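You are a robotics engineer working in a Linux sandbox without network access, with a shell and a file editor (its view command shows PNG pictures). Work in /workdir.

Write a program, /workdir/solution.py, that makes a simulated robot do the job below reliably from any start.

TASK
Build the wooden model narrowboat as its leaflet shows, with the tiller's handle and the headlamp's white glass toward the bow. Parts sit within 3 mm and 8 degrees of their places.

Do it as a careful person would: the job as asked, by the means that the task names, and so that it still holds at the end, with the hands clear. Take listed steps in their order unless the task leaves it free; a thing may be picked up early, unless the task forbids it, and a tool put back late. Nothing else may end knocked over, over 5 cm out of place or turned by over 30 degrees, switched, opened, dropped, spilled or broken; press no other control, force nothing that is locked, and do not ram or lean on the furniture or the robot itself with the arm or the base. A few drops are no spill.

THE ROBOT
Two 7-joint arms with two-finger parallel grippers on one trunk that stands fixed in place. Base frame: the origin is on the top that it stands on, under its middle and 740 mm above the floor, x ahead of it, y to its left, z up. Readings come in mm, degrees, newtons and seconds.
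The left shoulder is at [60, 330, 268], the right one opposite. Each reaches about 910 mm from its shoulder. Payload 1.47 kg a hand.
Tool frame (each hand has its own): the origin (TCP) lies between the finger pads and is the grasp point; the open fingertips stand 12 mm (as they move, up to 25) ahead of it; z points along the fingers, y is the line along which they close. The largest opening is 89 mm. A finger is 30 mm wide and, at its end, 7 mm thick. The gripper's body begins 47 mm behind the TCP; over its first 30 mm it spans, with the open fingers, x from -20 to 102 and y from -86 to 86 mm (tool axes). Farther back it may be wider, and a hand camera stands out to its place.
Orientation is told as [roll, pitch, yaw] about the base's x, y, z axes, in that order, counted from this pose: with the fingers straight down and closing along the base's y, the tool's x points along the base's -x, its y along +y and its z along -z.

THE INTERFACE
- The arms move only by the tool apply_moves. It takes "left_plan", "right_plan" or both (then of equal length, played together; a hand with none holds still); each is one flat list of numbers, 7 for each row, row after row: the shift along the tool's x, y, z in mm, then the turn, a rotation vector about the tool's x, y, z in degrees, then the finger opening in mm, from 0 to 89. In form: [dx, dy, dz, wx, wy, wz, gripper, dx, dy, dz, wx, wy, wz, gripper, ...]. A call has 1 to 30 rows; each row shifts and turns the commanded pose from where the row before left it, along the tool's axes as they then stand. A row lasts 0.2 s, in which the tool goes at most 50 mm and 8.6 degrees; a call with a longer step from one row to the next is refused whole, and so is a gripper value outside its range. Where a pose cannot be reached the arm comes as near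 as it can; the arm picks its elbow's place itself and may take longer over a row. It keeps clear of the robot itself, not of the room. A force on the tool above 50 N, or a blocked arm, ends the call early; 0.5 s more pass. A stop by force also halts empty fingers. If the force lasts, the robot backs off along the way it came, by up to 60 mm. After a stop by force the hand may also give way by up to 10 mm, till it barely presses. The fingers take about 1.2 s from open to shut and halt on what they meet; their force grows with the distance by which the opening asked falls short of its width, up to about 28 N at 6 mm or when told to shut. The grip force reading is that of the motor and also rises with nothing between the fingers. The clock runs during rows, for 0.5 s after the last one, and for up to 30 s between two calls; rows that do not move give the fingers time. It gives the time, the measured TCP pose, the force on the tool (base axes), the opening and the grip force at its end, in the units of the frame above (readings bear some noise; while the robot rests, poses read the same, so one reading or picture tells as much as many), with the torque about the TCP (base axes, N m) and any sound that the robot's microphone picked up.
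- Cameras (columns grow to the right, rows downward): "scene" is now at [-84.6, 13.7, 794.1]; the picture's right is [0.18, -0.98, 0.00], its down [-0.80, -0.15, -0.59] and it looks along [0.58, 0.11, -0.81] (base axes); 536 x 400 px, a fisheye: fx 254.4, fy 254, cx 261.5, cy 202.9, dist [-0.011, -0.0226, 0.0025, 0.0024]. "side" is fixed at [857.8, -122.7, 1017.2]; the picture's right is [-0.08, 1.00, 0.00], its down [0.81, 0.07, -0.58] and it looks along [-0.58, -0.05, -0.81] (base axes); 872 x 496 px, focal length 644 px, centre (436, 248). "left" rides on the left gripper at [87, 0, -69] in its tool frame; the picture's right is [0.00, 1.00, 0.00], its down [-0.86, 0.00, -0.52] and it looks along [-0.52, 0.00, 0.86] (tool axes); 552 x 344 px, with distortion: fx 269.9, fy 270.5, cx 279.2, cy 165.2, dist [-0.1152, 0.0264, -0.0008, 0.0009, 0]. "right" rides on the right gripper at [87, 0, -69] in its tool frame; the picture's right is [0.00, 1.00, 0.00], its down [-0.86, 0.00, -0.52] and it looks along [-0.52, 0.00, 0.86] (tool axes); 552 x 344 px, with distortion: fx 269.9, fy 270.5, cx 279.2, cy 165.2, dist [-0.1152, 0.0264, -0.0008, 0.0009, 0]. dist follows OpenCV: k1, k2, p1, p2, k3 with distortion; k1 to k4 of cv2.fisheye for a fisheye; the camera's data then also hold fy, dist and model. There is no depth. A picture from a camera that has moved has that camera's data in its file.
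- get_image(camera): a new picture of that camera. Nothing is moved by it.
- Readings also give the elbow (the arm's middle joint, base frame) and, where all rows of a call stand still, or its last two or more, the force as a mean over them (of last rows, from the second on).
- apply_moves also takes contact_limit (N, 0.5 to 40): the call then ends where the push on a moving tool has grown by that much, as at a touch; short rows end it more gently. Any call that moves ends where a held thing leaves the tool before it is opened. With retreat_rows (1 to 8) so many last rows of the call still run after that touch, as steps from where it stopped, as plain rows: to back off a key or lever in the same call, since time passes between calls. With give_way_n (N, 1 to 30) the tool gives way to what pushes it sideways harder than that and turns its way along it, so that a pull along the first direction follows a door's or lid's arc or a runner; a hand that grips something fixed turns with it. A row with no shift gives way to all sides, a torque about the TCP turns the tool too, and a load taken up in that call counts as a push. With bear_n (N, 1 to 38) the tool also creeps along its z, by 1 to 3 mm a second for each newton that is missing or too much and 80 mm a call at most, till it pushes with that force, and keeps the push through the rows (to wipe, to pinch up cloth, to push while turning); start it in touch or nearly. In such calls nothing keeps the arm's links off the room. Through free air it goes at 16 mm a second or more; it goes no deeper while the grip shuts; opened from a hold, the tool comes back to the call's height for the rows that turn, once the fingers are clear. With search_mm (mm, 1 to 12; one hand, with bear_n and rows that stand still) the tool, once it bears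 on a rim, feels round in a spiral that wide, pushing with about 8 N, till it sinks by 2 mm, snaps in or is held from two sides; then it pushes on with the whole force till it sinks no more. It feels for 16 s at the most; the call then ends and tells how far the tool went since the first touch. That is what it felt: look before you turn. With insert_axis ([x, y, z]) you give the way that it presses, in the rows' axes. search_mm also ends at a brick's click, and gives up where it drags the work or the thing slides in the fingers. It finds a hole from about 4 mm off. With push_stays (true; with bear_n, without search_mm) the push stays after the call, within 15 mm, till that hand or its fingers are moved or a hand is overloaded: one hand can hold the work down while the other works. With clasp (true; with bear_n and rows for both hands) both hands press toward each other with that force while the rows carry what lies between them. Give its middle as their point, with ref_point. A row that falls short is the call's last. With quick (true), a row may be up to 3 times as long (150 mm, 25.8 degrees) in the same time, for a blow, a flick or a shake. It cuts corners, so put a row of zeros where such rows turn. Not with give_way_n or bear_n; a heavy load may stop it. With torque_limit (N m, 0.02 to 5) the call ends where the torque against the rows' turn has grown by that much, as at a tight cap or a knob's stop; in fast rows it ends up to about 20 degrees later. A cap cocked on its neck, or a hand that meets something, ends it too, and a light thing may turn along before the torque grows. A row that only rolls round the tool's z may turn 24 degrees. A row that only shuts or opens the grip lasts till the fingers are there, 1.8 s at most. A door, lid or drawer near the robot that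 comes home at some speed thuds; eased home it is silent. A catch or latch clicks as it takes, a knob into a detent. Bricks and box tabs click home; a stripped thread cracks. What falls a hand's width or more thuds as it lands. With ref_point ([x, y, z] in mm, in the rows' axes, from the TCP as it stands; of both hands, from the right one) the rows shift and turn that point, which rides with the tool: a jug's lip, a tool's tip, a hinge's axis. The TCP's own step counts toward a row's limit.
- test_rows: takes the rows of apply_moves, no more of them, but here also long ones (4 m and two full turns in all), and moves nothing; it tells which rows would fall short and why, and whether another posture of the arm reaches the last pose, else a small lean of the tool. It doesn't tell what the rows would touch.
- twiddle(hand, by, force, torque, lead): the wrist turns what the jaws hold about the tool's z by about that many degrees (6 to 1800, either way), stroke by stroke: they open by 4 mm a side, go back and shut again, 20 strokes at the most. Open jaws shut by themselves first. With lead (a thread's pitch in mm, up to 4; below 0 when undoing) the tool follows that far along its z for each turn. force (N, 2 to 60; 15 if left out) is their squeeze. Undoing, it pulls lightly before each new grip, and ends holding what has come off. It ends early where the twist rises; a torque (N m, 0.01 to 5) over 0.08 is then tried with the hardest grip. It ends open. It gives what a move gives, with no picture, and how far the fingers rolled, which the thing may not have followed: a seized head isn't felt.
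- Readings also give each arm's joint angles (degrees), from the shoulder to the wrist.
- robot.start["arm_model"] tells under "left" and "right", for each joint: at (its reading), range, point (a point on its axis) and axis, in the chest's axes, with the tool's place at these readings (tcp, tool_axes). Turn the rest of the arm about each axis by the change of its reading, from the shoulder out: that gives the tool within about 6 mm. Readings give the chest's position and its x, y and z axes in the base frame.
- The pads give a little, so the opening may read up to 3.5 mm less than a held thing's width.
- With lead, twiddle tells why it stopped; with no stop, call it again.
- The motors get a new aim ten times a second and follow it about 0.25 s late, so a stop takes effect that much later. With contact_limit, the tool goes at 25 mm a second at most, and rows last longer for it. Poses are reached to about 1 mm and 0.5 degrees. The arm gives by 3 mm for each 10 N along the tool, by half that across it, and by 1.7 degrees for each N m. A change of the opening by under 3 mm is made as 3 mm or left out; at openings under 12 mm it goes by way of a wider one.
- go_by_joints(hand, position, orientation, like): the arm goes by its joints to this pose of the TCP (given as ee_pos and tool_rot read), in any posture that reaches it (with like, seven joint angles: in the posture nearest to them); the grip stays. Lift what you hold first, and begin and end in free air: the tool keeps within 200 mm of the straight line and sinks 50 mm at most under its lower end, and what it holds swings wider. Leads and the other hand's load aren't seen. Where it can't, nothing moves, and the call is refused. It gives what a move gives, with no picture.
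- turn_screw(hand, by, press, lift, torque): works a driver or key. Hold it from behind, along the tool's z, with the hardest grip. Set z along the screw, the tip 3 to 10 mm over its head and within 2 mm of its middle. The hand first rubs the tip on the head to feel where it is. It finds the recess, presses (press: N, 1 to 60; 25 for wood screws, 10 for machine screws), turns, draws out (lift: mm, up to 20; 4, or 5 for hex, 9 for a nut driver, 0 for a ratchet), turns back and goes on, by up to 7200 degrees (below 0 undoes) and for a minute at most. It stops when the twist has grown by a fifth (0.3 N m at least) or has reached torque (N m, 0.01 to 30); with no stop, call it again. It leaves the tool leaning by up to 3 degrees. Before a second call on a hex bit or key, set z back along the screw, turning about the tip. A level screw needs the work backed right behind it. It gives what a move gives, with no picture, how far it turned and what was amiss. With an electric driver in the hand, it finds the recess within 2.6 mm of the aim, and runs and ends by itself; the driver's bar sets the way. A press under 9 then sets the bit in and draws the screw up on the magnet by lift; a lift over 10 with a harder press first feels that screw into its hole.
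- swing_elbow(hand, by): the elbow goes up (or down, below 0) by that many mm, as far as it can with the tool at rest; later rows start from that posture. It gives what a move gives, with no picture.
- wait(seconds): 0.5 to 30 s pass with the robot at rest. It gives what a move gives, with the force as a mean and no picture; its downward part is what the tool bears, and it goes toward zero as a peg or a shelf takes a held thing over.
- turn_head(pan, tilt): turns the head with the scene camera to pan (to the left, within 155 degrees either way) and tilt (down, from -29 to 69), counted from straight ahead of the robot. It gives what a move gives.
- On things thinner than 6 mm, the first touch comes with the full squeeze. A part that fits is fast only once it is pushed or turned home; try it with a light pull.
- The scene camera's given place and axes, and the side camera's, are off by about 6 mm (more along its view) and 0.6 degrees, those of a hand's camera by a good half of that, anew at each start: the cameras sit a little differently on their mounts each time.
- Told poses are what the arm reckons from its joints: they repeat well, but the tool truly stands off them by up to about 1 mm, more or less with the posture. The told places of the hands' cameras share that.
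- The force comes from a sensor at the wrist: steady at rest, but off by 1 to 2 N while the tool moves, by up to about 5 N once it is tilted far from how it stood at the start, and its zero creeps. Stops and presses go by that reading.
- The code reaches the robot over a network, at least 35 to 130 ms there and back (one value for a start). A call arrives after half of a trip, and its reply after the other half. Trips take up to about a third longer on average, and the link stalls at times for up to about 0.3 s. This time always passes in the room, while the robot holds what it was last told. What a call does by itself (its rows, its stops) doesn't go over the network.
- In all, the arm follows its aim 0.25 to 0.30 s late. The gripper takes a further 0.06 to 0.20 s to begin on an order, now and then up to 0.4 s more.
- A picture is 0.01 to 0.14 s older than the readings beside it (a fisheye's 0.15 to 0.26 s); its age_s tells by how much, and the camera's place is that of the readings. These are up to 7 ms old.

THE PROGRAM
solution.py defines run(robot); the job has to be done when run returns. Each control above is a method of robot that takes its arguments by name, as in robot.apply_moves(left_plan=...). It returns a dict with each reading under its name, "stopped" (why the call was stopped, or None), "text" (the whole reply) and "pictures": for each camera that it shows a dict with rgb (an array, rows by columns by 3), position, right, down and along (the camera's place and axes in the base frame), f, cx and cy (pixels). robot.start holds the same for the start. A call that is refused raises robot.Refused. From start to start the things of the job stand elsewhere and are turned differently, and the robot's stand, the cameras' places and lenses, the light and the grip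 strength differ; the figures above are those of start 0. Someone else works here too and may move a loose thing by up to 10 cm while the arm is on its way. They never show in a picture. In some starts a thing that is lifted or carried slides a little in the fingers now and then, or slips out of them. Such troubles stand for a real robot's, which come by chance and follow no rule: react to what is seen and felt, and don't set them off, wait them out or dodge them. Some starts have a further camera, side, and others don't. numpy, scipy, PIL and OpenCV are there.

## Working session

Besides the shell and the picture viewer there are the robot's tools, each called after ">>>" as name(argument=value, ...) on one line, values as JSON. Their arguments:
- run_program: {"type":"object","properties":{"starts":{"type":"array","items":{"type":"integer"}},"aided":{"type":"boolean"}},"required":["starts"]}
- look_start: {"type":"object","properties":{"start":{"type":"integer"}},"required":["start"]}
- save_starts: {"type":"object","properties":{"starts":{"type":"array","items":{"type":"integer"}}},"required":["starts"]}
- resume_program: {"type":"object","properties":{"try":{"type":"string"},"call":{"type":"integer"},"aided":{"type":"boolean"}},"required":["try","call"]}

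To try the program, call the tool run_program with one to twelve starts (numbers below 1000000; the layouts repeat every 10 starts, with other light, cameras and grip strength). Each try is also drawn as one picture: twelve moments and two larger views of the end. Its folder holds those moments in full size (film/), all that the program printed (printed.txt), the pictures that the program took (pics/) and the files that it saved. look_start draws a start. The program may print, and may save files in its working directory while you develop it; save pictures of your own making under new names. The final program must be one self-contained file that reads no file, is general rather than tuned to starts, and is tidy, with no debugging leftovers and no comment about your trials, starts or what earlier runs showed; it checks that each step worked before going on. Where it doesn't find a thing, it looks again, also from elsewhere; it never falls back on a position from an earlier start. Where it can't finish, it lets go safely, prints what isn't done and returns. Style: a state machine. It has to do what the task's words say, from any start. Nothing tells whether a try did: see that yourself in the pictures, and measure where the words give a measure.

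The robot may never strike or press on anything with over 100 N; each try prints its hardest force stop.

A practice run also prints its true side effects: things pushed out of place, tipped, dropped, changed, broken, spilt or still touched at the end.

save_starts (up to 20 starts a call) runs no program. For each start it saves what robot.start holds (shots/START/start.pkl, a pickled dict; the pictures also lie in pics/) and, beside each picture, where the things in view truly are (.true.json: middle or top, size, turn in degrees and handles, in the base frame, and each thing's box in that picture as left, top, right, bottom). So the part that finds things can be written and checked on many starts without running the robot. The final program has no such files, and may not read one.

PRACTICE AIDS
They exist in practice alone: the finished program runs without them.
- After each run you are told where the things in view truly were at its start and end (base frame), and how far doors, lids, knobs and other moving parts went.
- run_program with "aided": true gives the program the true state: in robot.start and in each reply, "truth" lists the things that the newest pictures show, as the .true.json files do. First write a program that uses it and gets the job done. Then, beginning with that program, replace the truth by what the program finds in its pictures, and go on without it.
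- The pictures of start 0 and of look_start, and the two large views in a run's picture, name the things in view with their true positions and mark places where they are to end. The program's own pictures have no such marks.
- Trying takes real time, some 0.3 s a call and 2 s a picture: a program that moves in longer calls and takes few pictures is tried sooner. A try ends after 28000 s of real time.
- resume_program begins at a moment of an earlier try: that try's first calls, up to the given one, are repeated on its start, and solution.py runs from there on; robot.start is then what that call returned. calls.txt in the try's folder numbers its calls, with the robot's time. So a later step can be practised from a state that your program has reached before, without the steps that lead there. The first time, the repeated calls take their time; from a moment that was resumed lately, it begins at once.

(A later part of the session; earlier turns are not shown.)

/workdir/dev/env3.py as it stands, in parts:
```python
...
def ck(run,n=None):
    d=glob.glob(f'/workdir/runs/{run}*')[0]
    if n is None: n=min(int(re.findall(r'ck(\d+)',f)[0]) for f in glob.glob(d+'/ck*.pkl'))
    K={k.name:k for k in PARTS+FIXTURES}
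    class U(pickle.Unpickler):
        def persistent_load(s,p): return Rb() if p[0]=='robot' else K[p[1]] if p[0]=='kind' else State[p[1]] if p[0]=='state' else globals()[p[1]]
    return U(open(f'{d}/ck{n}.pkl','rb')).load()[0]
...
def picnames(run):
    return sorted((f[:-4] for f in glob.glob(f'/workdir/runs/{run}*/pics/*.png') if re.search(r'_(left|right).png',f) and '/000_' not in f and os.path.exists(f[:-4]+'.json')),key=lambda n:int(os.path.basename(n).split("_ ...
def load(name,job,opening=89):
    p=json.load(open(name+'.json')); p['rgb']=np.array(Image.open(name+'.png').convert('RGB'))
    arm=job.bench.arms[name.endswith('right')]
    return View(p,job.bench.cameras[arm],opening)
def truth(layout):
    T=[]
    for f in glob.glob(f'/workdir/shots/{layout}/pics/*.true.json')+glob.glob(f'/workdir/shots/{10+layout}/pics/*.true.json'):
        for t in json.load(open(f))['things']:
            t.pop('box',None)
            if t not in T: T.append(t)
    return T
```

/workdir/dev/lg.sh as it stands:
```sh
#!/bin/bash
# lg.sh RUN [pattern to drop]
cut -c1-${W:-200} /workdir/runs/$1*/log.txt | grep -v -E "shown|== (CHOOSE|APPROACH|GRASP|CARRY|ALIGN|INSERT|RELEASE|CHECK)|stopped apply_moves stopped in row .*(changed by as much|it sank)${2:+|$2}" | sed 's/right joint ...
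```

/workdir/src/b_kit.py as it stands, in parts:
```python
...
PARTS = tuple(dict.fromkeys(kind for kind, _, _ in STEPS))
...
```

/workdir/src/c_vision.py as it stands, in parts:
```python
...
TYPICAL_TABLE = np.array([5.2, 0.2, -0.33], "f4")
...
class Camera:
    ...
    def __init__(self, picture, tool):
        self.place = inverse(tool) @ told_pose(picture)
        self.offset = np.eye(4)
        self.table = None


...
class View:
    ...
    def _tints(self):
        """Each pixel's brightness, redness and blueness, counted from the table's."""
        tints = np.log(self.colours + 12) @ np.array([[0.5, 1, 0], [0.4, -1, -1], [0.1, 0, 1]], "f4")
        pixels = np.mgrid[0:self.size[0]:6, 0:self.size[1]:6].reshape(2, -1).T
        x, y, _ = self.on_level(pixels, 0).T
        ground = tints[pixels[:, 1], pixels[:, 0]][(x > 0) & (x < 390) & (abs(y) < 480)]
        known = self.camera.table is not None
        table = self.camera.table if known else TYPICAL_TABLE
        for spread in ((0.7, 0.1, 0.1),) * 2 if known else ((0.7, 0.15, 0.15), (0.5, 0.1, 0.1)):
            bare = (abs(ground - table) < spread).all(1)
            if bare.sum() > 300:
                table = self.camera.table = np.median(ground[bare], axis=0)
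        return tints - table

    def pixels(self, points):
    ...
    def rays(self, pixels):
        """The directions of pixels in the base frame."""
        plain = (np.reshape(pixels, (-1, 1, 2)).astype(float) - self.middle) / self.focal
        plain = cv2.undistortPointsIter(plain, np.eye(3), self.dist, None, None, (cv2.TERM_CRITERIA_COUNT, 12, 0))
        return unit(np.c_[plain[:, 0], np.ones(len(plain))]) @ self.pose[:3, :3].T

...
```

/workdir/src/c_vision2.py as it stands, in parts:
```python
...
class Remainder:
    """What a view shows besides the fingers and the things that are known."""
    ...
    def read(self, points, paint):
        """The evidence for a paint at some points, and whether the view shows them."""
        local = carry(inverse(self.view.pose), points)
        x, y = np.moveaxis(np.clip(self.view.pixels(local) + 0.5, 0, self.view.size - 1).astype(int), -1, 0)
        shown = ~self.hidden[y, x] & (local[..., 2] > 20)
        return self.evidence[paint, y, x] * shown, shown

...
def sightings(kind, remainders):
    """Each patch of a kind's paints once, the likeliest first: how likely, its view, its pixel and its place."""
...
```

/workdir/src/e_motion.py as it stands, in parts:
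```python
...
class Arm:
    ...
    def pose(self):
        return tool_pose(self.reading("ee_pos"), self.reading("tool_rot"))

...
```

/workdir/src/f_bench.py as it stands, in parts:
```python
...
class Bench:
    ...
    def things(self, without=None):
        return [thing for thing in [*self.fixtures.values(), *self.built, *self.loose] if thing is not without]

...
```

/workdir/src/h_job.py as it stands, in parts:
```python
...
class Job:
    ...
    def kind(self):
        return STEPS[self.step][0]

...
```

```bash
cd /workdir; W=175 dev/lg.sh 019_start41 'boat|settle|sight|shut| held |true-held' | cut -c1-175 | head -120
```

```text
0 c0 == START  t=0
1 c2 == SURVEY  t=2
34 c41 calibration 5 0.87
34 c41 calibrated left <-2.39 -0.24 4.76 | 0.04 0.19 -0.42> <205.00 80.38 -0.34 | 0.01 0.04 -89.96>
34 c41 == SURVEY  t=63
74 c87 calibration 5 0.77
74 c87 calibrated right <-2.51 0.78 -9.95 | -0.19 -0.23 -0.41> <205.28 79.59 0.15 | 0.02 0.03 -89.92>
74 c87 == SURVEY  t=142
74 c87 == TAKE_STOCK  t=142
208 c176 stock 13 missing (water can vent)
208 c176 == SEARCH red cabin t=328
273 c231 stock (red cabin@[407.10 455.50 20.50]t0m0.96) missing (vent)
273 c231 == SEARCH red cabin t=423
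315 c269 stock (red cabin@[407.10 455.50 20.50]t0m0.96) missing (vent)
315 c269 == PLAN red cabin t=491
316 c269 plan red cabin@[407.10 455.50 20.50]t0m0.96 left 22.94 seat 56 15.00 15.03
342 c297 descended [0.03 0.76 5.60] [1.30 -0.20 -0.30]
344 c298 pushed [0.38 0.85 -0.27] [0.60 0.30 2.40]
347 c302 examine red cabin 1 0.98 (0.53 0.74)
347 c302 check [0.44 -0.40 -0.25] (0.76 0.57)
347 c302 == PLAN blue cabin t=540
348 c302 plan blue cabin@[281.50 544.20 16.80]t0m0.91 left 19.83 seat 56 0.00 0.03
374 c327 descended [1.21 0.61 6.55] [2.30 0.30 0.60]
397 c328   text  the left tool went since the first touch: [-2.9, 2.3, -1.3]
397 c328 searched [-1.75 -2.47 -1.55] [0.30 -0.90 5.90]
402 c334 examine blue cabin 1 0.94 (1.87 0.82)
402 c334 check [-0.18 -0.64 -0.29] (0.71 0.56)
402 c334 == PLAN green cabin t=598
403 c334 plan green cabin@[227.60 377.60 20.40]t1m0.91 left 35.07 seat 56 15.00 15.07
434 c364 descended [-0.01 0.80 -0.14] [0.00 -0.40 1.10]
437 c368 examine green cabin 1 0.97 (0.65 0.28)
437 c368 check [0.19 -0.28 -0.19] (0.36 0.23)
437 c368 == PLAN roof t=643
438 c368 plan roof@[321.20 109.40 20.30]t0m0.82 left 24.90 seat 58 0.00 0.10
472 c397 descended [0.15 0.17 7.18] [0.20 -0.10 1.30]
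476 c398   text  the left tool went since the first touch: [0.3, 0.3, -7.0] / stopped in row 3 (left hand): i
476 c398 searched [0.39 0.82 -0.02] [0.20 0.00 1.20]
480 c402 examine roof 1 0.90 (1.05 0.41)
480 c402 check [1.00 -0.36 -0.20] (1.13 0.53)
480 c402 == PLAN chimney t=693
482 c402 plan chimney@[96.70 -150.00 7.50]t91m0.68 left 59.36 seat 13.60 0.00 89.93
516 c427 descended [0.51 -0.19 1.26] [0.50 0.20 1.30]
518 c428 pushed [0.63 -0.25 1.15] [0.20 0.00 1.80]
521 c432 examine chimney 1 0.67 (1.35 1.64)
521 c432 check [-0.18 0.12 -0.02] (0.64 1.67)
521 c432 == PLAN water can t=743
527 c432 plan water can@[279.00 -126.20 10.70]t91m0.71 left 124.71 detour 20.60 0.00 0.00
538 c442 touched (4.28 0.21)
538 c442 TROUBLE the fingers met something at the water can
538 c442 == RECOVER water can t=765
540 c443 == SEARCH water can t=767
629 c515 stock (water can@[278.90 -126.20 10.90]t91m0.72) missing (vent)
629 c515 == SEARCH water can t=903
678 c556 stock (water can@[278.90 -126.20 10.90]t91m0.72) missing (vent)
679 c556 == SEARCH water can t=970
752 c614 stock (water can@[278.90 -126.20 10.90]t91m0.72) missing (vent)
752 c614 == PLAN water can t=1084
757 c614 plan water can@[278.90 -126.20 10.90]t91m0.72 right 108.71 detour 20.60 0.00 0.00
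773 c626 == SET_DOWN water can t=1108
782 c634 examine water can 1 0.69 (1.12 1.83)
782 c634 check [325.26 259.30 -72.84] (417.14 93.54)
782 c634 == PLAN water can t=1118
784 c634 plan water can@[451.20 -164.90 10.70]t94m0.00 right 71.16 seat 20.60 15.00 76.66
815 c661 descended [-0.50 0.15 -0.16] [0.00 -0.30 0.50]
818 c665 examine water can 1 0.63 (0.56 2.51)
818 c665 check [-1.00 -0.53 -0.42] (0.91 2.69)
818 c665 == PLAN life ring t=1164
823 c665 plan life ring@[329.80 -409.50 5.20]t2m0.75 right 63.00 seat 33 0.00 0.03
844 c688 descended [-0.10 0.43 -0.23] [-0.30 -0.20 0.60]
847 c692 examine life ring 1 0.93 (0.20 1.77)
847 c692 check [-0.15 0.57 -0.34] (0.58 2.16)
847 c692 == PLAN vent t=1206
850 c692 plan vent@[372.00 -215.70 11.60]t3m0.92 right 37.53 seat 20 0.00 0.12
873 c715 descended [0.10 -0.48 -0.96] [-0.10 0.10 1.40]
877 c719 examine vent 1 0.86 (1.06 1.55)
877 c719 check [-0.00 0.15 -0.93] (0.95 1.47)
877 c719 == SEARCH vent t=1246
941 c772 stock () missing (vent tiller headlamp)
941 c772 == SEARCH vent t=1336
994 c810 stock () missing (vent tiller headlamp)
994 c810 == SEARCH vent t=1411
1054 c849 stock () missing (vent tiller headlamp)
1054 c849 == SEARCH vent t=1485
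1116 c888 stock () missing (vent tiller headlamp)
1116 c888 == PLAN bow board t=1578
1123 c888 plan bow board@[206.80 -378.40 31.40]t0m0.63 right 82.83 seat 8 30.00 29.99
1159 c912 descended [-0.17 -0.55 6.32] [-0.30 -0.10 0.30]
1162 c913 pushed [-0.47 0.66 0.01] [0.10 0.20 0.70]
1166 c917 examine bow board 1 0.89 (0.23 2.31)
1166 c917 check [-0.32 0.33 0.40] (0.91 1.80)
1166 c917 == REVIEW bow board t=1638
1181 c930 examine chimney 1 0.64 (0.45 0.90)
1181 c930 examine water can 3 0.58 (0.94 2.06)
1182 c930 examine vent 3 0.81 (0.95 2.42)
1195 c940 examine life ring 3 0.91 (0.81 1.13)
1195 c940 examine bow board 3 0.79 (0.65 1.68)
1195 c940 == FINISH bow board t=1678
```

View /workdir/runs/019_start41/film.png

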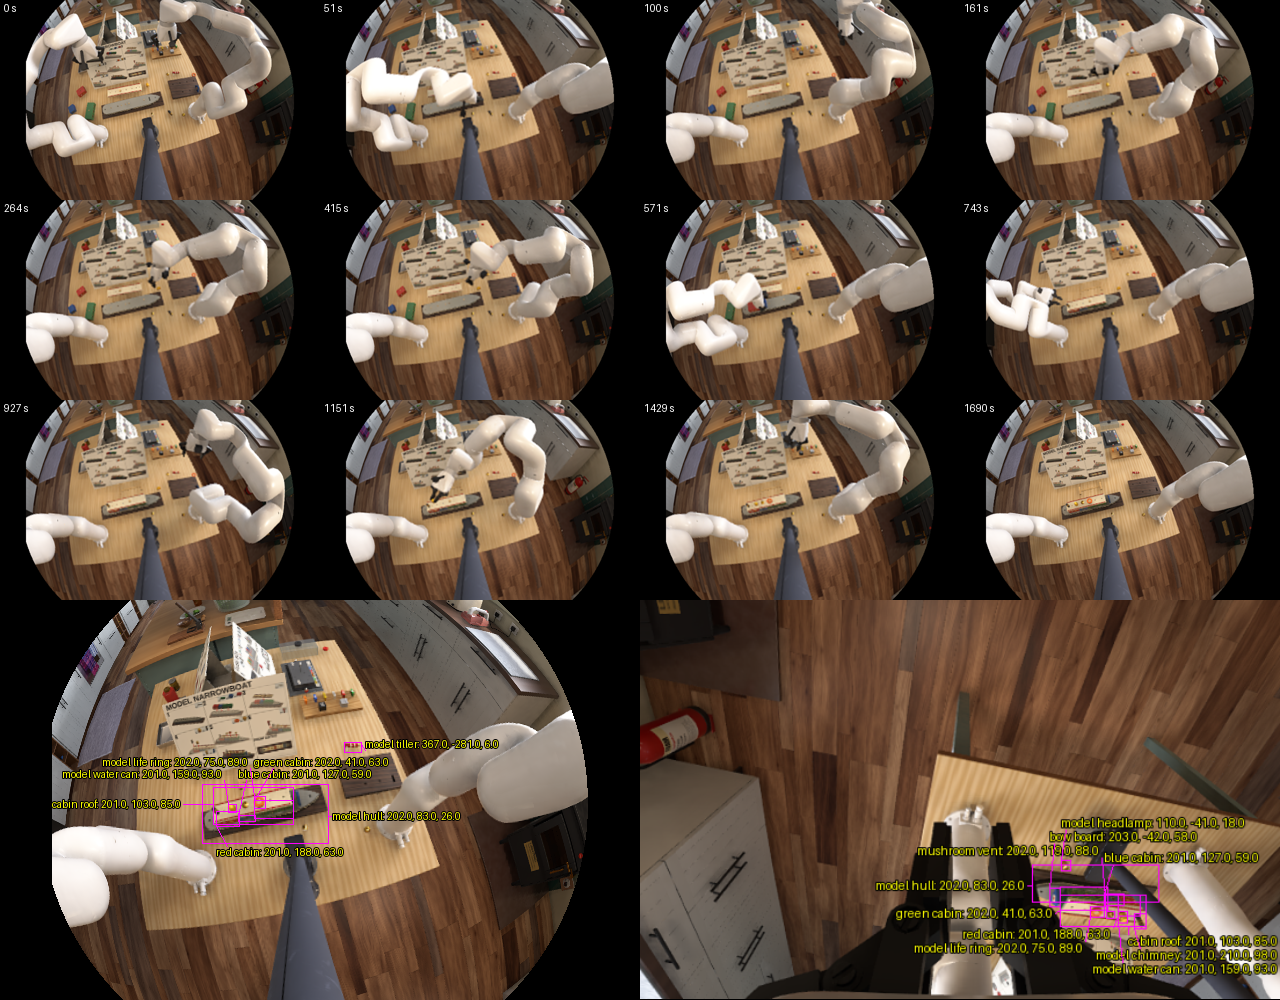

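```bash
cd /workdir && W=190 dev/lg.sh 019_start42 'settle|shut|stopped' | cut -c1-190 | sed -n '1,200p' | awk 'NR<=12 || (NR>=36 && NR<=62)'; grep -n "roof" runs/019_start42/log.txt | head -5
```

```text
0 c0 == START  t=0
1 c2 == SURVEY  t=3
33 c41 calibration 5 0.84
33 c41 calibrated left <0.99 1.94 4.54 | -0.04 0.04 -0.07> <263.91 -89.11 0.04 | 0.02 -0.01 -90.55>
33 c41 == SURVEY  t=62
71 c88 calibration 5 0.85
71 c88 calibrated right <-2.04 -0.83 -0.42 | 0.31 -0.07 -0.05> <264.48 -88.90 0.50 | -0.05 0.04 -90.55>
71 c88 == SURVEY  t=136
71 c88 == TAKE_STOCK  t=136
226 c193 stock 13 missing (water can vent)
226 c193 == SEARCH red cabin t=351
310 c266 stock (red cabin@[445.50 209.00 21.50]t0m0.84) missing (vent)
408 c354 held 0.89 [0.01 0.09 0.01] [-0.05 0.03 -0.21]
408 c354 boat 0.86 286 <264.03 -89.21 -0.07 | 0.06 0.05 -90.72>
414 c358   true-held [0.39 0.25 0.46] tool [-0.26 -0.39 -0.45] tilt 1 0.12 yaw -91.00 89.21
414 c358 held 0.87 [0.05 0.06 0.02] [0.05 0.08 -0.14]
414 c358 boat 0.84 385 <264.12 -89.22 0.27 | 0.07 -0.30 -90.64>
418 c361 descended [0.23 0.00 -0.10] [-0.10 0.30 1.00]
421 c365 boat 0.95 174 <264.07 -89.69 0.37 | -0.19 -0.04 -90.58>
421 c365 examine blue cabin 1 0.91 (0.20 0.36)
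421 c365 check [-0.32 -0.12 -0.12] (0.54 0.65)
421 c365 == PLAN green cabin t=641
423 c365 plan green cabin@[212.00 222.30 20.60]t0m0.90 right 23.80 seat 56 0.00 0.18
438 c380 sight 0.97 0.95 214 [212.39 222.11 21.83] (0.92 0.46)
441 c384 sight 0.72 0.92 394 [212.36 221.95 21.52] (0.35 0.23)
450 c392   true-held [0.13 0.56 -1.52] tool [0.57 0.13 1.52] tilt 0 0.36 yaw -91.00 89.30
450 c392 held 0.78 [-0.00 -0.09 0.07] [-0.10 -0.02 -0.08]
453 c395   true-held [0.20 0.65 -1.45] tool [0.66 0.19 1.45] tilt 0 0.15 yaw -91.00 89.48
453 c395 held 0.72 [0.00 -0.15 0.14] [-0.07 0.11 0.01]
453 c395 boat 0.84 395 <264.51 -88.71 1.07 | 0.17 0.25 -90.45>
456 c397 == RECOVER green cabin t=697
463 c402 == SET_DOWN green cabin t=705
465 c404   true-held [0.76 -2.27 0.02] tool [-2.25 0.81 -0.02] tilt 12 0.14 yaw -91.00 88.69
465 c404 held 0.13 [-0.69 -0.27 -0.73] [0.03 -1.63 0.24]
471 c410 examine green cabin 1 0.39 (2.14 4.47)
471 c410 check [-351.82 -55.73 -30.01] (356.36 4.08)
471 c410 == PLAN green cabin t=715
472 c410 plan green cabin@[210.50 220.60 35.50]t4m0.00 right 12.82 seat 56 0.00 0.27
475 c414 sight 0.37 0.38 214 [210.44 220.39 32.86] (2.64 0.96)
290:  933 c801 == PLAN roof t=1392
291:  934 c801 plan roof@[376.30 -30.30 20.50]t0m0.69 right 21.94 seat 58 0.00 0.10
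292:  934 c801 == APPROACH roof t=1392
293:  937 c804 == GRASP roof t=1400
299:  945 c812 == CARRY roof t=1410
```

```bash
cd /workdir && sed -n '/c384 sight/,/c414/p' runs/019_start42/log.txt | cut -c1-200; sed -n '290,400p' runs/019_start42/log.txt | grep -v -E "shown|settle" | cut -c1-180
```

```text
  441 c384 sight 0.72 0.92 394 [212.36 221.95 21.52] (0.35 0.23)
  441 c384   shown o019
  442 c385 shut 56.00 56 [0.40 0.20 0.10]
  444 c386 == CARRY green cabin t=681
  447 c389 == ALIGN green cabin t=686
  450 c392   true-held [0.13 0.56 -1.52] tool [0.57 0.13 1.52] tilt 0 0.36 yaw -91.00 89.30
  450 c392 held 0.78 [-0.00 -0.09 0.07] [-0.10 -0.02 -0.08]
  450 c392   shown o020
  453 c395   true-held [0.20 0.65 -1.45] tool [0.66 0.19 1.45] tilt 0 0.15 yaw -91.00 89.48
  453 c395 held 0.72 [0.00 -0.15 0.14] [-0.07 0.11 0.01]
  453 c395   shown o021
  453 c395 boat 0.84 395 <264.51 -88.71 1.07 | 0.17 0.25 -90.45>
  453 c395   shown o022
  456 c397   stopped apply_moves stopped in row 7 (right hand): the force on the tool changed by as much as was asked; the commanded pose now lies on the row's line, as far along as the tool got
  456 c397 TROUBLE a move of the right hand ended early: stopped in row 7 (right hand): the force on the tool changed by as much as was asked; the commanded pose now lies on the row's line, as far alo
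  456 c397 == RECOVER green cabin t=697
  459 c399 == CARRY green cabin t=700
  463 c402 == SET_DOWN green cabin t=705
  465 c404   true-held [0.76 -2.27 0.02] tool [-2.25 0.81 -0.02] tilt 12 0.14 yaw -91.00 88.69
  465 c404 held 0.13 [-0.69 -0.27 -0.73] [0.03 -1.63 0.24]
  465 c404   shown o023
  468 c406   stopped apply_moves stopped in row 3 (right hand): the force on the tool changed by as much as was asked; the commanded pose now lies on the row's line, as far along as the tool got
  468 c406 == RELEASE green cabin t=710
  470 c408 == CHECK green cabin t=714
  471 c410 examine green cabin 1 0.39 (2.14 4.47)
  471 c410   shown o024
  471 c410 check [-351.82 -55.73 -30.01] (356.36 4.08)
  471 c410 == CHOOSE green cabin t=715
  471 c410 == PLAN green cabin t=715
  472 c410 plan green cabin@[210.50 220.60 35.50]t4m0.00 right 12.82 seat 56 0.00 0.27
  472 c410 == APPROACH green cabin t=715
  473 c412 == GRASP green cabin t=718
  475 c414 sight 0.37 0.38 214 [210.44 220.39 32.86] (2.64 0.96)
  933 c801 == PLAN roof t=1392
  934 c801 plan roof@[376.30 -30.30 20.50]t0m0.69 right 21.94 seat 58 0.00 0.10
  934 c801 == APPROACH roof t=1392
  937 c804 == GRASP roof t=1400
  939 c806 sight 0.81 0.73 499 [376.77 -30.32 20.81] (0.55 0.45)
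  942 c810 sight 0.78 0.68 960 [376.78 -30.93 21.04] (0.66 0.24)
  943 c811 shut 58.00 58 [-0.40 0.40 0.50]
  945 c812 == CARRY roof t=1410
  949 c814 == ALIGN roof t=1415
  952 c817   true-held [-0.33 0.02 -0.83] tool [0.02 -0.33 0.83] tilt 0 0.13 yaw 89.00 -90.70
  952 c817 held 0.63 [-0.08 -0.11 -0.08] [-0.10 0.02 -0.07]
  955 c820   true-held [-0.12 0.11 -1.01] tool [0.11 -0.13 1.01] tilt 0 0.21 yaw 89.00 -90.62
  955 c820 held 0.62 [-0.09 -0.08 -0.10] [-0.08 -0.03 -0.13]
  955 c820 boat 0.87 318 <264.73 -88.85 0.62 | 0.08 0.18 -90.46>
  960 c824   true-held [-0.08 -0.39 -1.13] tool [-0.39 -0.07 1.13] tilt 0 0.17 yaw 89.00 -90.67
  960 c824 held 0.73 [-0.12 -0.11 -0.14] [-0.14 -0.11 -0.12]
  960 c824 boat 0.87 318 <264.73 -88.85 0.62 | 0.09 0.18 -90.46>
  960 c824 == INSERT roof t=1426
  963 c826   stopped apply_moves stopped in row 5 (right hand): the force on the tool changed by as much as was asked; the commanded pose now lies on the row's line, as far along a
  963 c826 descended [-0.39 0.36 8.01] [-0.40 -0.10 1.40]
  983 c827   text right joints allow a turn about the tool's z of: [260.0, -180.0] / the right tool went since the first touch: [0.3, -0.7, -0.3]
  983 c827 searched [0.08 1.01 7.71] [0.60 1.30 7.80]
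  985 c829 == ALIGN roof t=1450
  988 c832   true-held [0.66 0.09 -0.77] tool [0.09 0.67 0.77] tilt 0 0.06 yaw 90.00 -89.88
  988 c832 held 0.58 [-0.43 -0.10 -0.46] [-0.12 -0.05 -0.09]
  991 c835   true-held [0.55 0.10 -0.69] tool [0.10 0.55 0.68] tilt 0 0.10 yaw 90.00 -89.91
  991 c835 held 0.58 [-0.39 -0.11 -0.41] [-0.09 -0.06 -0.11]
  991 c835 boat 0.92 326 <264.59 -88.70 0.75 | 0.09 0.14 -90.49>
  996 c839   true-held [0.06 0.26 -0.74] tool [0.26 0.06 0.74] tilt 0 0.12 yaw 90.00 -89.89
  996 c839 held 0.66 [-0.50 -0.11 -0.50] [-0.11 -0.15 -0.11]
  996 c839 boat 0.92 326 <264.58 -88.70 0.75 | 0.08 0.15 -90.49>
  996 c839 == INSERT roof t=1461
  999 c842   stopped apply_moves stopped in row 6 (right hand): the force on the tool changed by as much as was asked; the commanded pose now lies on the row's line, as far along a
  999 c842 descended [-0.14 0.12 7.85] [-0.60 -0.30 1.10]
 1017 c843   text right joints allow a turn about the tool's z of: [260.0, -180.0] / the right tool went since the first touch: [0.3, -1.0, -0.2]
 1017 c843 searched [0.35 0.82 7.65] [2.30 1.30 7.10]
 1020 c845 == ALIGN roof t=1485
 1022 c848   true-held [0.46 0.64 -1.43] tool [0.64 0.46 1.43] tilt 0 0.10 yaw 89.00 -90.39
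 1022 c848 held 0.59 [-0.61 -0.13 -0.63] [-0.11 -0.37 -0.06]
 1025 c851   true-held [0.31 0.43 -1.06] tool [0.42 0.30 1.06] tilt 0 0.40 yaw 90.00 -90.44
 1025 c851 held 0.62 [-0.64 -0.09 -0.65] [-0.07 -0.43 -0.11]
 1025 c851 boat 0.88 336 <264.59 -88.74 0.66 | 0.07 0.14 -90.49>
 1029 c855   true-held [0.57 0.96 -1.08] tool [0.95 0.56 1.09] tilt 0 0.33 yaw 90.00 -90.39
 1029 c855 held 0.69 [-0.73 -0.10 -0.74] [-0.06 -0.51 -0.11]
 1029 c855 boat 0.89 336 <264.59 -88.74 0.66 | 0.07 0.14 -90.49>
 1029 c855 == INSERT roof t=1496
 1032 c858   stopped apply_moves stopped in row 5 (right hand): the force on the tool changed by as much as was asked; the commanded pose now lies on the row's line, as far along a
 1032 c858 descended [-0.92 0.32 8.07] [-0.10 -0.10 0.90]
 1051 c859   text right joints allow a turn about the tool's z of: [260.0, -140.0] / the right tool went since the first touch: [1.1, 0.8, -0.3]
 1051 c859 searched [-2.27 1.71 7.77] [-1.50 1.60 8.60]
 1053 c861 TROUBLE the roof does not go in
 1053 c861 == RECOVER roof t=1520
 1055 c863 == CARRY roof t=1523
 1061 c865 == SET_DOWN roof t=1529
 1062 c867   true-held [0.34 -1.38 -0.86] tool [1.40 -0.24 0.87] tilt 1 0.33 yaw -85.00 94.61
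 1062 c867 held 0.12 [-0.94 -0.04 -0.96] [0.07 -0.70 -0.12]
 1066 c869   stopped apply_moves stopped in row 9 (right hand): the force on the tool changed by as much as was asked; the commanded pose now lies on the row's line, as far along a
 1066 c869 == RELEASE roof t=1535
 1067 c871 == CHECK roof t=1539
 1069 c873 examine roof 1 0.03 (0.80 0.50)
 1069 c873 == CHOOSE roof t=1540
 1069 c873 == PLAN roof t=1540
 1069 c873 plan roof@[376.40 -29.80 21.70]t0m0.00 right 21.32 seat 58 0.00 0.14
 1069 c873 == APPROACH roof t=1540
 1071 c875 == GRASP roof t=1543
 1072 c877 sight 0.03 0.69 497 [376.84 -31.69 21.15] (2.05 0.24)
 1072 c877 == CHOOSE roof t=1544
 1072 c877 == SEARCH roof t=1544
 1081 c884 stock () missing (roof vent)
 1081 c884 == CHOOSE roof t=1555
 1081 c884 == SEARCH roof t=1555
 1162 c948 stock (roof@[614.00 -372.60 29.00]t90m0.31) missing (vent)
 1162 c948 == CHOOSE roof t=1674
 1162 c948 == SEARCH roof t=1674
 1241 c1008 stock (roof@[614.00 -372.60 29.00]t90m0.31) missing (vent)
 1241 c1008 == CHOOSE roof t=1788
 1241 c1008 == PLAN roof t=1788
 1244 c1008 TROUBLE there is no way to take the roof
 1244 c1008 == RECOVER roof t=1788
 1244 c1008 == CHOOSE roof t=1788
 1244 c1008 == SEARCH roof t=1788
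 1244 c1008 stock () missing (roof vent)
 1244 c1008 == CHOOSE roof t=1788
 1244 c1008 == SEARCH roof t=1788
 1293 c1049 stock () missing (roof vent)
 1293 c1049 == CHOOSE roof t=1865
 1294 c1049 == SEARCH roof t=1865
 1338 c1086 stock () missing (roof vent)
```

```bash
cd /workdir && cat > dev/q6.py <<'E'
exec(open('/workdir/dev/env3.py').read())
run=sys.argv[1]; J=ck(run); B=J.bench
for c in B.cameras.values(): c.table=None
for n in picnames(run)[:int(sys.argv[2])]:
    v=load(n,J); print(os.path.basename(n)[:-3],int(v.pose[2,3]),*(v.camera.table*100).round().astype(int) if v.camera.table is not None else '',end=' | ')
E
python dev/q6.py 019_start42 250; grep -n "o0[5-9][0-9]" runs/019_start42/log.txt | awk '{print $3,$5}' | tr '\n' ' '
```

```text
010_l 400 508 19 -35 | 018_l 407 504 19 -34 | 023_l 386 492 18 -32 | 029_l 399 502 20 -35 | 033_l 171 501 20 -35 | 041_l 173 510 19 -34 | 044_l 184 512 19 -35 | 048_l 239 513 19 -34 | 052_l 235 509 19 -35 | 068_ri 404 517 21 -35 | 076_ri 412 526 21 -34 | 081_ri 390 530 20 -33 | 087_ri 405 519 22 -35 | 092_ri 172 513 22 -35 | 099_ri 176 525 20 -31 | 102_ri 190 531 20 -33 | 106_ri 245 526 21 -33 | 110_ri 237 516 22 -35 | 114_ri 157 530 21 -34 | 118_ri 157 540 20 -33 | 122_ri 158 538 21 -33 | 127_ri 157 530 21 -34 | 132_ri 179 524 20 -33 | 135_ri 179 518 19 -31 | 141_ri 179 532 20 -33 | 147_ri 174 538 20 -32 | 150_ri 173 533 20 -33 | 154_ri 173 524 21 -35 | 160_ri 157 522 20 -33 | 163_ri 157 520 20 -33 | 167_ri 157 525 19 -32 | 180_l 174 505 19 -34 | 185_l 174 500 18 -33 | 189_l 154 505 18 -33 | 202_ri 157 525 19 -32 | 207_ri 157 525 19 -32 | 210_ri 157 525 20 -34 | 217_ri 179 519 22 -36 | 220_ri 178 526 21 -33 | 224_ri 178 526 21 -34 | 230_ri 157 526 21 -34 | 235_ri 404 529 21 -33 | 238_ri 373 529 21 -33 | 243_ri 353 526 21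 -35 | 247_ri 424 524 21 -35 | 259_l 385 505 20 -36 | 263_l 399 498 19 -34 | 266_l 368 498 18 -31 | 271_l 349 512 20 -36 | 275_l 418 509 20 -36 | 279_l 153 511 20 -35 | 283_l 154 517 19 -34 | 288_l 154 514 19 -33 | 301_ri 157 524 21 -35 | 305_ri 157 524 21 -35 | 309_ri 157 524 21 -35 | 315_ri 405 528 21 -35 | 319_ri 411 530 20 -32 | 323_ri 390 519 19 -32 | 328_ri 404 529 21 -35 | 340_l 400 508 19 -35 | 343_l 407 499 19 -34 | 348_l 386 502 19 -34 | 353_l 400 504 20 -36 | 358_l 177 503 20 -36 | 362_l 129 503 20 -36 | 371_l 221 503 19 -35 | 374_l 221 507 20 -35 | 378_l 185 502 20 -35 | 384_l 224 508 20 -35 | 391_l 147 497 19 -34 | 395_l 92 481 19 -33 | 402_l 184 502 19 -35 | 406_l 147 508 19 -35 | 414_l 189 508 20 -35 | 430_ri 151 520 21 -33 | 434_ri 96 506 21 -34 | 442_ri 188 526 21 -34 | 445_ri 188 524 21 -34 | 454_ri 141 522 21 -34 | 461_ri 166 516 21 -34 | 465_ri 165 513 21 -34 | 469_ri 108 511 21 -34 | 473_ri 248 521 21 -35 | 476_ri 249 519 22 -36 | 481_ri 405 523 21 -33 | 485_ri 373 527 21 -33 | 490_ri 353 526 21 -35 | 493_ri 424 522 21 -34 | 504_l 385 498 20 -36 | 509_l 400 496 19 -34 | 512_l 369 504 18 -31 | 517_l 349 501 20 -36 | 520_l 419 495 20 -36 | 524_l 400 511 19 -35 | 529_l 407 502 19 -34 | 533_l 386 491 19 -33 | 538_l 400 497 20 -35 | 550_ri 404 531 21 -35 | 554_ri 412 533 20 -33 | 557_ri 390 514 21 -34 | 562_ri 404 521 21 -34 | 567_ri 150 512 21 -33 | 571_ri 96 504 21 -34 | 580_ri 189 522 20 -33 | 583_ri 188 526 21 -33 | 592_ri 141 512 21 -34 | 598_ri 165 516 21 -34 | 603_ri 187 518 21 -35 | 607_ri 136 517 21 -34 | 611_ri 250 513 21 -35 | 615_ri 250 516 22 -36 | 620_ri 404 534 20 -33 | 623_ri 373 526 21 -33 | 628_ri 352 517 21 -35 | 631_ri 424 528 21 -34 | 642_l 385 509 20 -36 | 647_l 399 507 19 -34 | 650_l 369 499 18 -31 | 655_l 349 506 20 -36 | 658_l 419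 505 20 -36 | 662_l 399 513 20 -36 | 665_l 407 496 20 -36 | 668_l 386 500 19 -35 | 673_l 400 503 19 -35 | 685_ri 404 523 21 -35 | 689_ri 411 536 20 -33 | 693_ri 390 517 21 -34 | 698_ri 405 523 22 -35 | 703_ri 151 512 21 -33 | 708_ri 96 513 21 -34 | 716_ri 189 523 21 -33 | 719_ri 189 530 21 -33 | 728_ri 141 520 21 -34 | 734_ri 165 522 21 -34 | 738_ri 164 515 21 -34 | 742_ri 109 509 21 -33 | 746_ri 249 517 21 -34 | 749_ri 249 520 22 -36 | 755_ri 405 531 21 -33 | 758_ri 372 524 21 -33 | 763_ri 352 524 21 -35 | 766_ri 423 526 21 -34 | 777_l 386 503 20 -36 | 781_l 399 507 19 -34 | 784_l 369 499 18 -32 | 789_l 348 511 20 -36 | 793_l 418 507 20 -36 | 796_l 400 513 19 -35 | 799_l 407 506 19 -34 | 803_l 386 501 19 -33 | 808_l 400 504 20 -35 | 819_ri 405 524 21 -35 | 822_ri 412 525 21 -34 | 827_ri 390 522 20 -33 | 832_ri 404 528 22 -35 | 837_ri 151 507 21 -34 | 841_ri 96 510 21 -34 | 849_ri 188 514 21 -33 | 852_ri 188 528 21 -33 | 856_ri 152 521 21 -34 | 864_ri 193 520 21 -34 | 869_ri 160 522 22 -35 | 874_ri 106 511 21 -33 | 881_ri 219 529 20 -31 | 884_ri 219 529 19 -31 | 888_ri 183 519 20 -33 | 896_ri 218 524 19 -30 | 899_ri 218 530 19 -30 | 903_ri 184 527 20 -33 | 913_ri 217 529 19 -31 | 916_ri 221 519 19 -31 | 920_ri 185 526 20 -33 | 932_ri 151 528 13 -24 | 938_ri 162 549 10 -22 | 942_ri 161 553 7 -21 | 946_ri 249 553 7 -21 | 949_ri 248 539 9 -20 | 954_ri 404 539 9 -20 | 957_ri 372 539 9 -20 | 962_ri 353 481 18 -13 | 965_ri 423 513 11 -15 | 976_l 386 507 20 -36 | 980_l 400 505 19 -34 | 983_l 369 500 18 -32 | 988_l 348 499 20 -36 | 991_l 419 504 20 -36 | 1003_ri 201 513 11 -15 | 1009_ri 223 513 11 -15 | 1015_ri 201 513 11 -15 | 1020_ri 405 513 11 -15 | 1023_ri 411 513 11 -15 | 1027_ri 390 513 11 -15 | 1032_ri 404 481 14 -13 | 1043_l 400 509 20 -35 | 1047_l 407 497 19 -34 | 1051_l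 386 498 19 -33 | 1056_l 400 504 20 -35 | 1068_ri 203 481 14 -13 | 1072_ri 224 481 14 -13 | 1076_ri 202 481 14 -13 | 1080_ri 404 473 23 -18 | 1083_ri 373 451 23 -18 | 1088_ri 352 476 20 -15 | 1091_ri 424 475 16 -16 | 1103_l 385 506 20 -36 | 1107_l 400 509 19 -34 | 1110_l 369 505 18 -31 | 1115_l 349 511 20 -36 | 1118_l 419 500 20 -36 | 1121_l 399 499 19 -35 | 1124_l 407 508 19 -34 | 1128_l 385 494 18 -32 | 1133_l 400 510 20 -36 | 1144_ri 405 476 21 -15 | 1147_ri 412 477 22 -17 | 1151_ri 390 460 25 -19 | 1156_ri 404 467 19 -14 | 1160_ri 391 482 20 -15 | 1164_ri 404 465 24 -18 | 1167_ri 373 445 25 -19 | 1173_ri 352 445 25 -19 | 1176_ri 424 445 25 -19 | 1187_l 386 504 20 -36 | 1190_l 369 507 20 -37 | 1194_l 400 511 19 -34 | 1197_l 369 487 19 -33 | 1202_l 349 495 19 -35 | 1205_l 419 508 20 -36 | 1216_ri 174 464 22 -16 | 1219_ri 173 454 24 -19 | 1222_ri 173 456 25 -18 | 1235_l 163 515 18 -32 | 1239_l 162 515 18 -34 | 1243_l 162 517 18 -33 | 1247_l 399 514 19 -35 | 1250_l 406 510 19 -34 | 1254_l 385 487 18 -31 | 1259_l 400 501 19 -35 | 1271_ri 405 456 25 -18 | 1274_ri 412 466 24 -18 | 1277_ri 390 466 24 -18 | 1282_ri 404 478 17 -15 | 1285_ri 373 478 17 -15 | 1289_ri 405 467 23 -18 | 1293_ri 373 467 23 -18 | 1298_ri 353 486 17 -13 | 1301_ri 424 490 13 -14 | 1313_l 386 509 20 -36 | 1317_l 400 503 19 -34 | c793 o050 c793 o051 c801 o052 c801 o053 c806 o054 c810 o055 c817 o056 c820 o057 c820 o058 c824 o059 c824 o060 c832 o061 c835 o062 c835 o063 c839 o064 c839 o065 c848 o066 c851 o067 c851 o068 c855 o069 c855 o070 c867 o071 c873 o072 c877 o073 c1314 o074 c1318 o075 c1325 o076 c1325 o077 c1329 o078 c1329 o079 c1337 o080 c1337 o081 c1348 o082 c1348 o083 
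```

```bash
cd /workdir && python - <<'E'
def sub(path, a, b):
    t=open(path).read(); assert t.count(a)>=1,(path,a); open(path,'w').write(t.replace(a,b,1))
v='/workdir/src/c_vision.py'
sub(v,"        self.table = None\n","        self.table_tints = []  # as seen from high up\n")
sub(v,'''        known = self.camera.table is not None
        table = self.camera.table if known else TYPICAL_TABLE
        for spread in ((0.7, 0.1, 0.1),) * 2 if known else ((0.7, 0.15, 0.15), (0.5, 0.1, 0.1)):
            bare = (abs(ground - table) < spread).all(1)
            if bare.sum() > 300:
                table = self.camera.table = np.median(ground[bare], axis=0)
        return tints - table
''','''        known = self.camera.table_tints
        table = np.median(known, axis=0) if known else TYPICAL_TABLE
        for spread in [(0.45, 0.05, 0.06)] if known else [(0.7, 0.15, 0.15), (0.5, 0.1, 0.1), (0.5, 0.07, 0.07)]:
            bare = (abs(ground - table) < spread).all(1)
            if bare.sum() > 300:
                table = np.median(ground[bare], axis=0)
        if bare.sum() > 300 and self.pose[2, 3] > 300:
            known.append(table)
        return tints - table
''')
E
cat > dev/q7.py <<'E'
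"""q7.py RUN NPICS: spots from the first survey against the truth"""
exec(open('/workdir/dev/env3.py').read())
run=sys.argv[1]; J=ck(run); B=J.bench
for c in B.cameras.values(): c.table_tints=[]
V=[load(n,J) for n in picnames(run)[:int(sys.argv[2])]]; far=[v for v in V if v.pose[2,3]>330][:8]
T=[t for t in truth(int(run[-1])) if any(k.name in t['name'] for k in PARTS if k.small)]
B.loose=[t for t in B.loose if not t.kind.small]
R=[Remainder(v,B.things()) for v in far]
for k in PARTS:
    if k.small:
        out=[]
        for fit,v,px,spot in sightings(k,R):
            t=min(T,key=lambda t:np.linalg.norm(spot[:2]-t['centre'][:2])); d=np.linalg.norm(spot[:2]-t['centre'][:2])
            out.append(f"{fit:.2f}@{spot[0]:.0f},{spot[1]:.0f},{spot[2]:.0f}"+(f"={t['name'][-5:]}{d:.0f}" if d<25 else ''))
        print(k.name,*out)
print('looked at:',*[f"{p[0]:.0f},{p[1]:.0f}" for v in V[18:] for p in [v.pose[:3,3]+175*v.rays(v.middle+[0,-37])[0]] if v.pose[2,3]<300])
ims=[cv2.resize(np.clip(v.colours,0,255).astype('u1')[::-1,::-1,::-1],None,fx=1.3,fy=1.3) for v in far[4:]]
cv2.imwrite('v/a.png',np.vstack([np.hstack(ims[:2]),np.hstack(ims[2:4])]))
E
python dev/q7.py 019_start42 50;python dev/q7.py 019_start41 50
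```

```text
chimney 0.93@159,-467,12= vent0 0.93@345,-295,12=r can1 0.88@108,-201,12=imney6 0.81@174,-398,12= vent0 0.46@588,-513,12 0.31@117,-565,12=dlamp7 0.19@677,360,12 0.11@666,459,12
water can 0.96@159,-467,12= vent0 0.94@345,-295,12=r can1 0.79@174,-399,12= vent1 0.74@591,-522,12 0.24@117,-563,12=dlamp8 0.23@114,-210,12=imney16 0.10@634,-313,12 0.09@617,-334,12
life ring 0.86@419,-313,12= ring5 0.30@344,14,35 0.27@340,50,35 0.22@395,48,35 0.17@399,-9,35 0.16@349,-50,35 0.16@402,-52,35 0.12@390,72,35
vent 0.96@174,-398,12= vent0 0.88@157,-465,12= vent3 0.73@345,-295,12=r can1 0.47@114,-208,12=imney15 0.40@117,-565,12=dlamp7 0.12@379,-38,33
tiller 0.22@277,-582,12=iller13
headlamp 0.92@159,-467,12= vent0 0.91@345,-295,12=r can1 0.82@174,-398,12= vent0 0.38@114,-208,12=imney15 0.32@117,-565,12=dlamp7 0.19@677,-314,12
bow board 0.84@255,-500,28=board3 0.31@258,-536,12
looked at: 311,-278 384,-296 458,-311 421,-352 137,-433 179,-430 117,-471 273,-466 277,-533 217,-503 149,-544 120,-603 83,-548 75,-206 132,-241 131,-181 277,-527 314,-583 262,-601 347,-59 377,0 413,-55 589,-483
chimney 0.98@326,-55,12=r can4 0.95@55,-231,12= vent4 0.85@92,-151,12=imney5 0.79@370,-211,12= vent4 0.62@102,-44,12=dlamp8 0.45@582,-208,12 0.42@626,505,12 0.27@629,-255,12 0.16@100,607,12 0.16@574,-277,12 0.13@624,-336,12 0.09@615,-168,12
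water can 0.99@326,-55,12=r can4 0.94@55,-232,12= vent4 0.77@370,-211,12= vent5 0.63@102,-44,12=dlamp8 0.29@646,-250,12 0.18@83,-156,12=imney15 0.13@569,-265,12 0.11@569,-183,12 0.10@653,-165,12
life ring 0.86@325,-412,12= ring5 0.31@341,16,35 0.18@294,115,35 0.15@350,63,12 0.12@347,14,12 0.12@289,40,35 0.10@369,-300,12=iller19
vent 0.98@370,-211,12= vent4 0.90@324,-51,12=r can6 0.78@102,-44,12=dlamp8 0.78@55,-233,12= vent5 0.29@83,-155,12=imney15 0.21@629,-255,12 0.20@574,-277,12 0.18@616,-165,12 0.17@624,-336,12
tiller 0.63@378,-277,12=iller11 0.34@640,-316,12
headlamp 0.99@326,-55,12=r can4 0.94@55,-231,12= vent4 0.80@370,-211,12= vent4 0.63@102,-44,12=dlamp8 0.27@629,-255,12 0.24@83,-155,12=imney15 0.18@635,-164,12 0.16@574,-277,12 0.14@624,-336,12
bow board 0.94@203,-374,28=board7 0.09@649,-208,12
looked at: 303,-22 366,-52 310,-90 347,-179 409,-208 354,-247 180,-339 236,-389 170,-396 322,-373 362,-429 293,-435 355,-245 418,-274 361,-313 62,-47 80,-10 139,-60 52,-139 102,-183 112,-135 241,-106 309,-101
```

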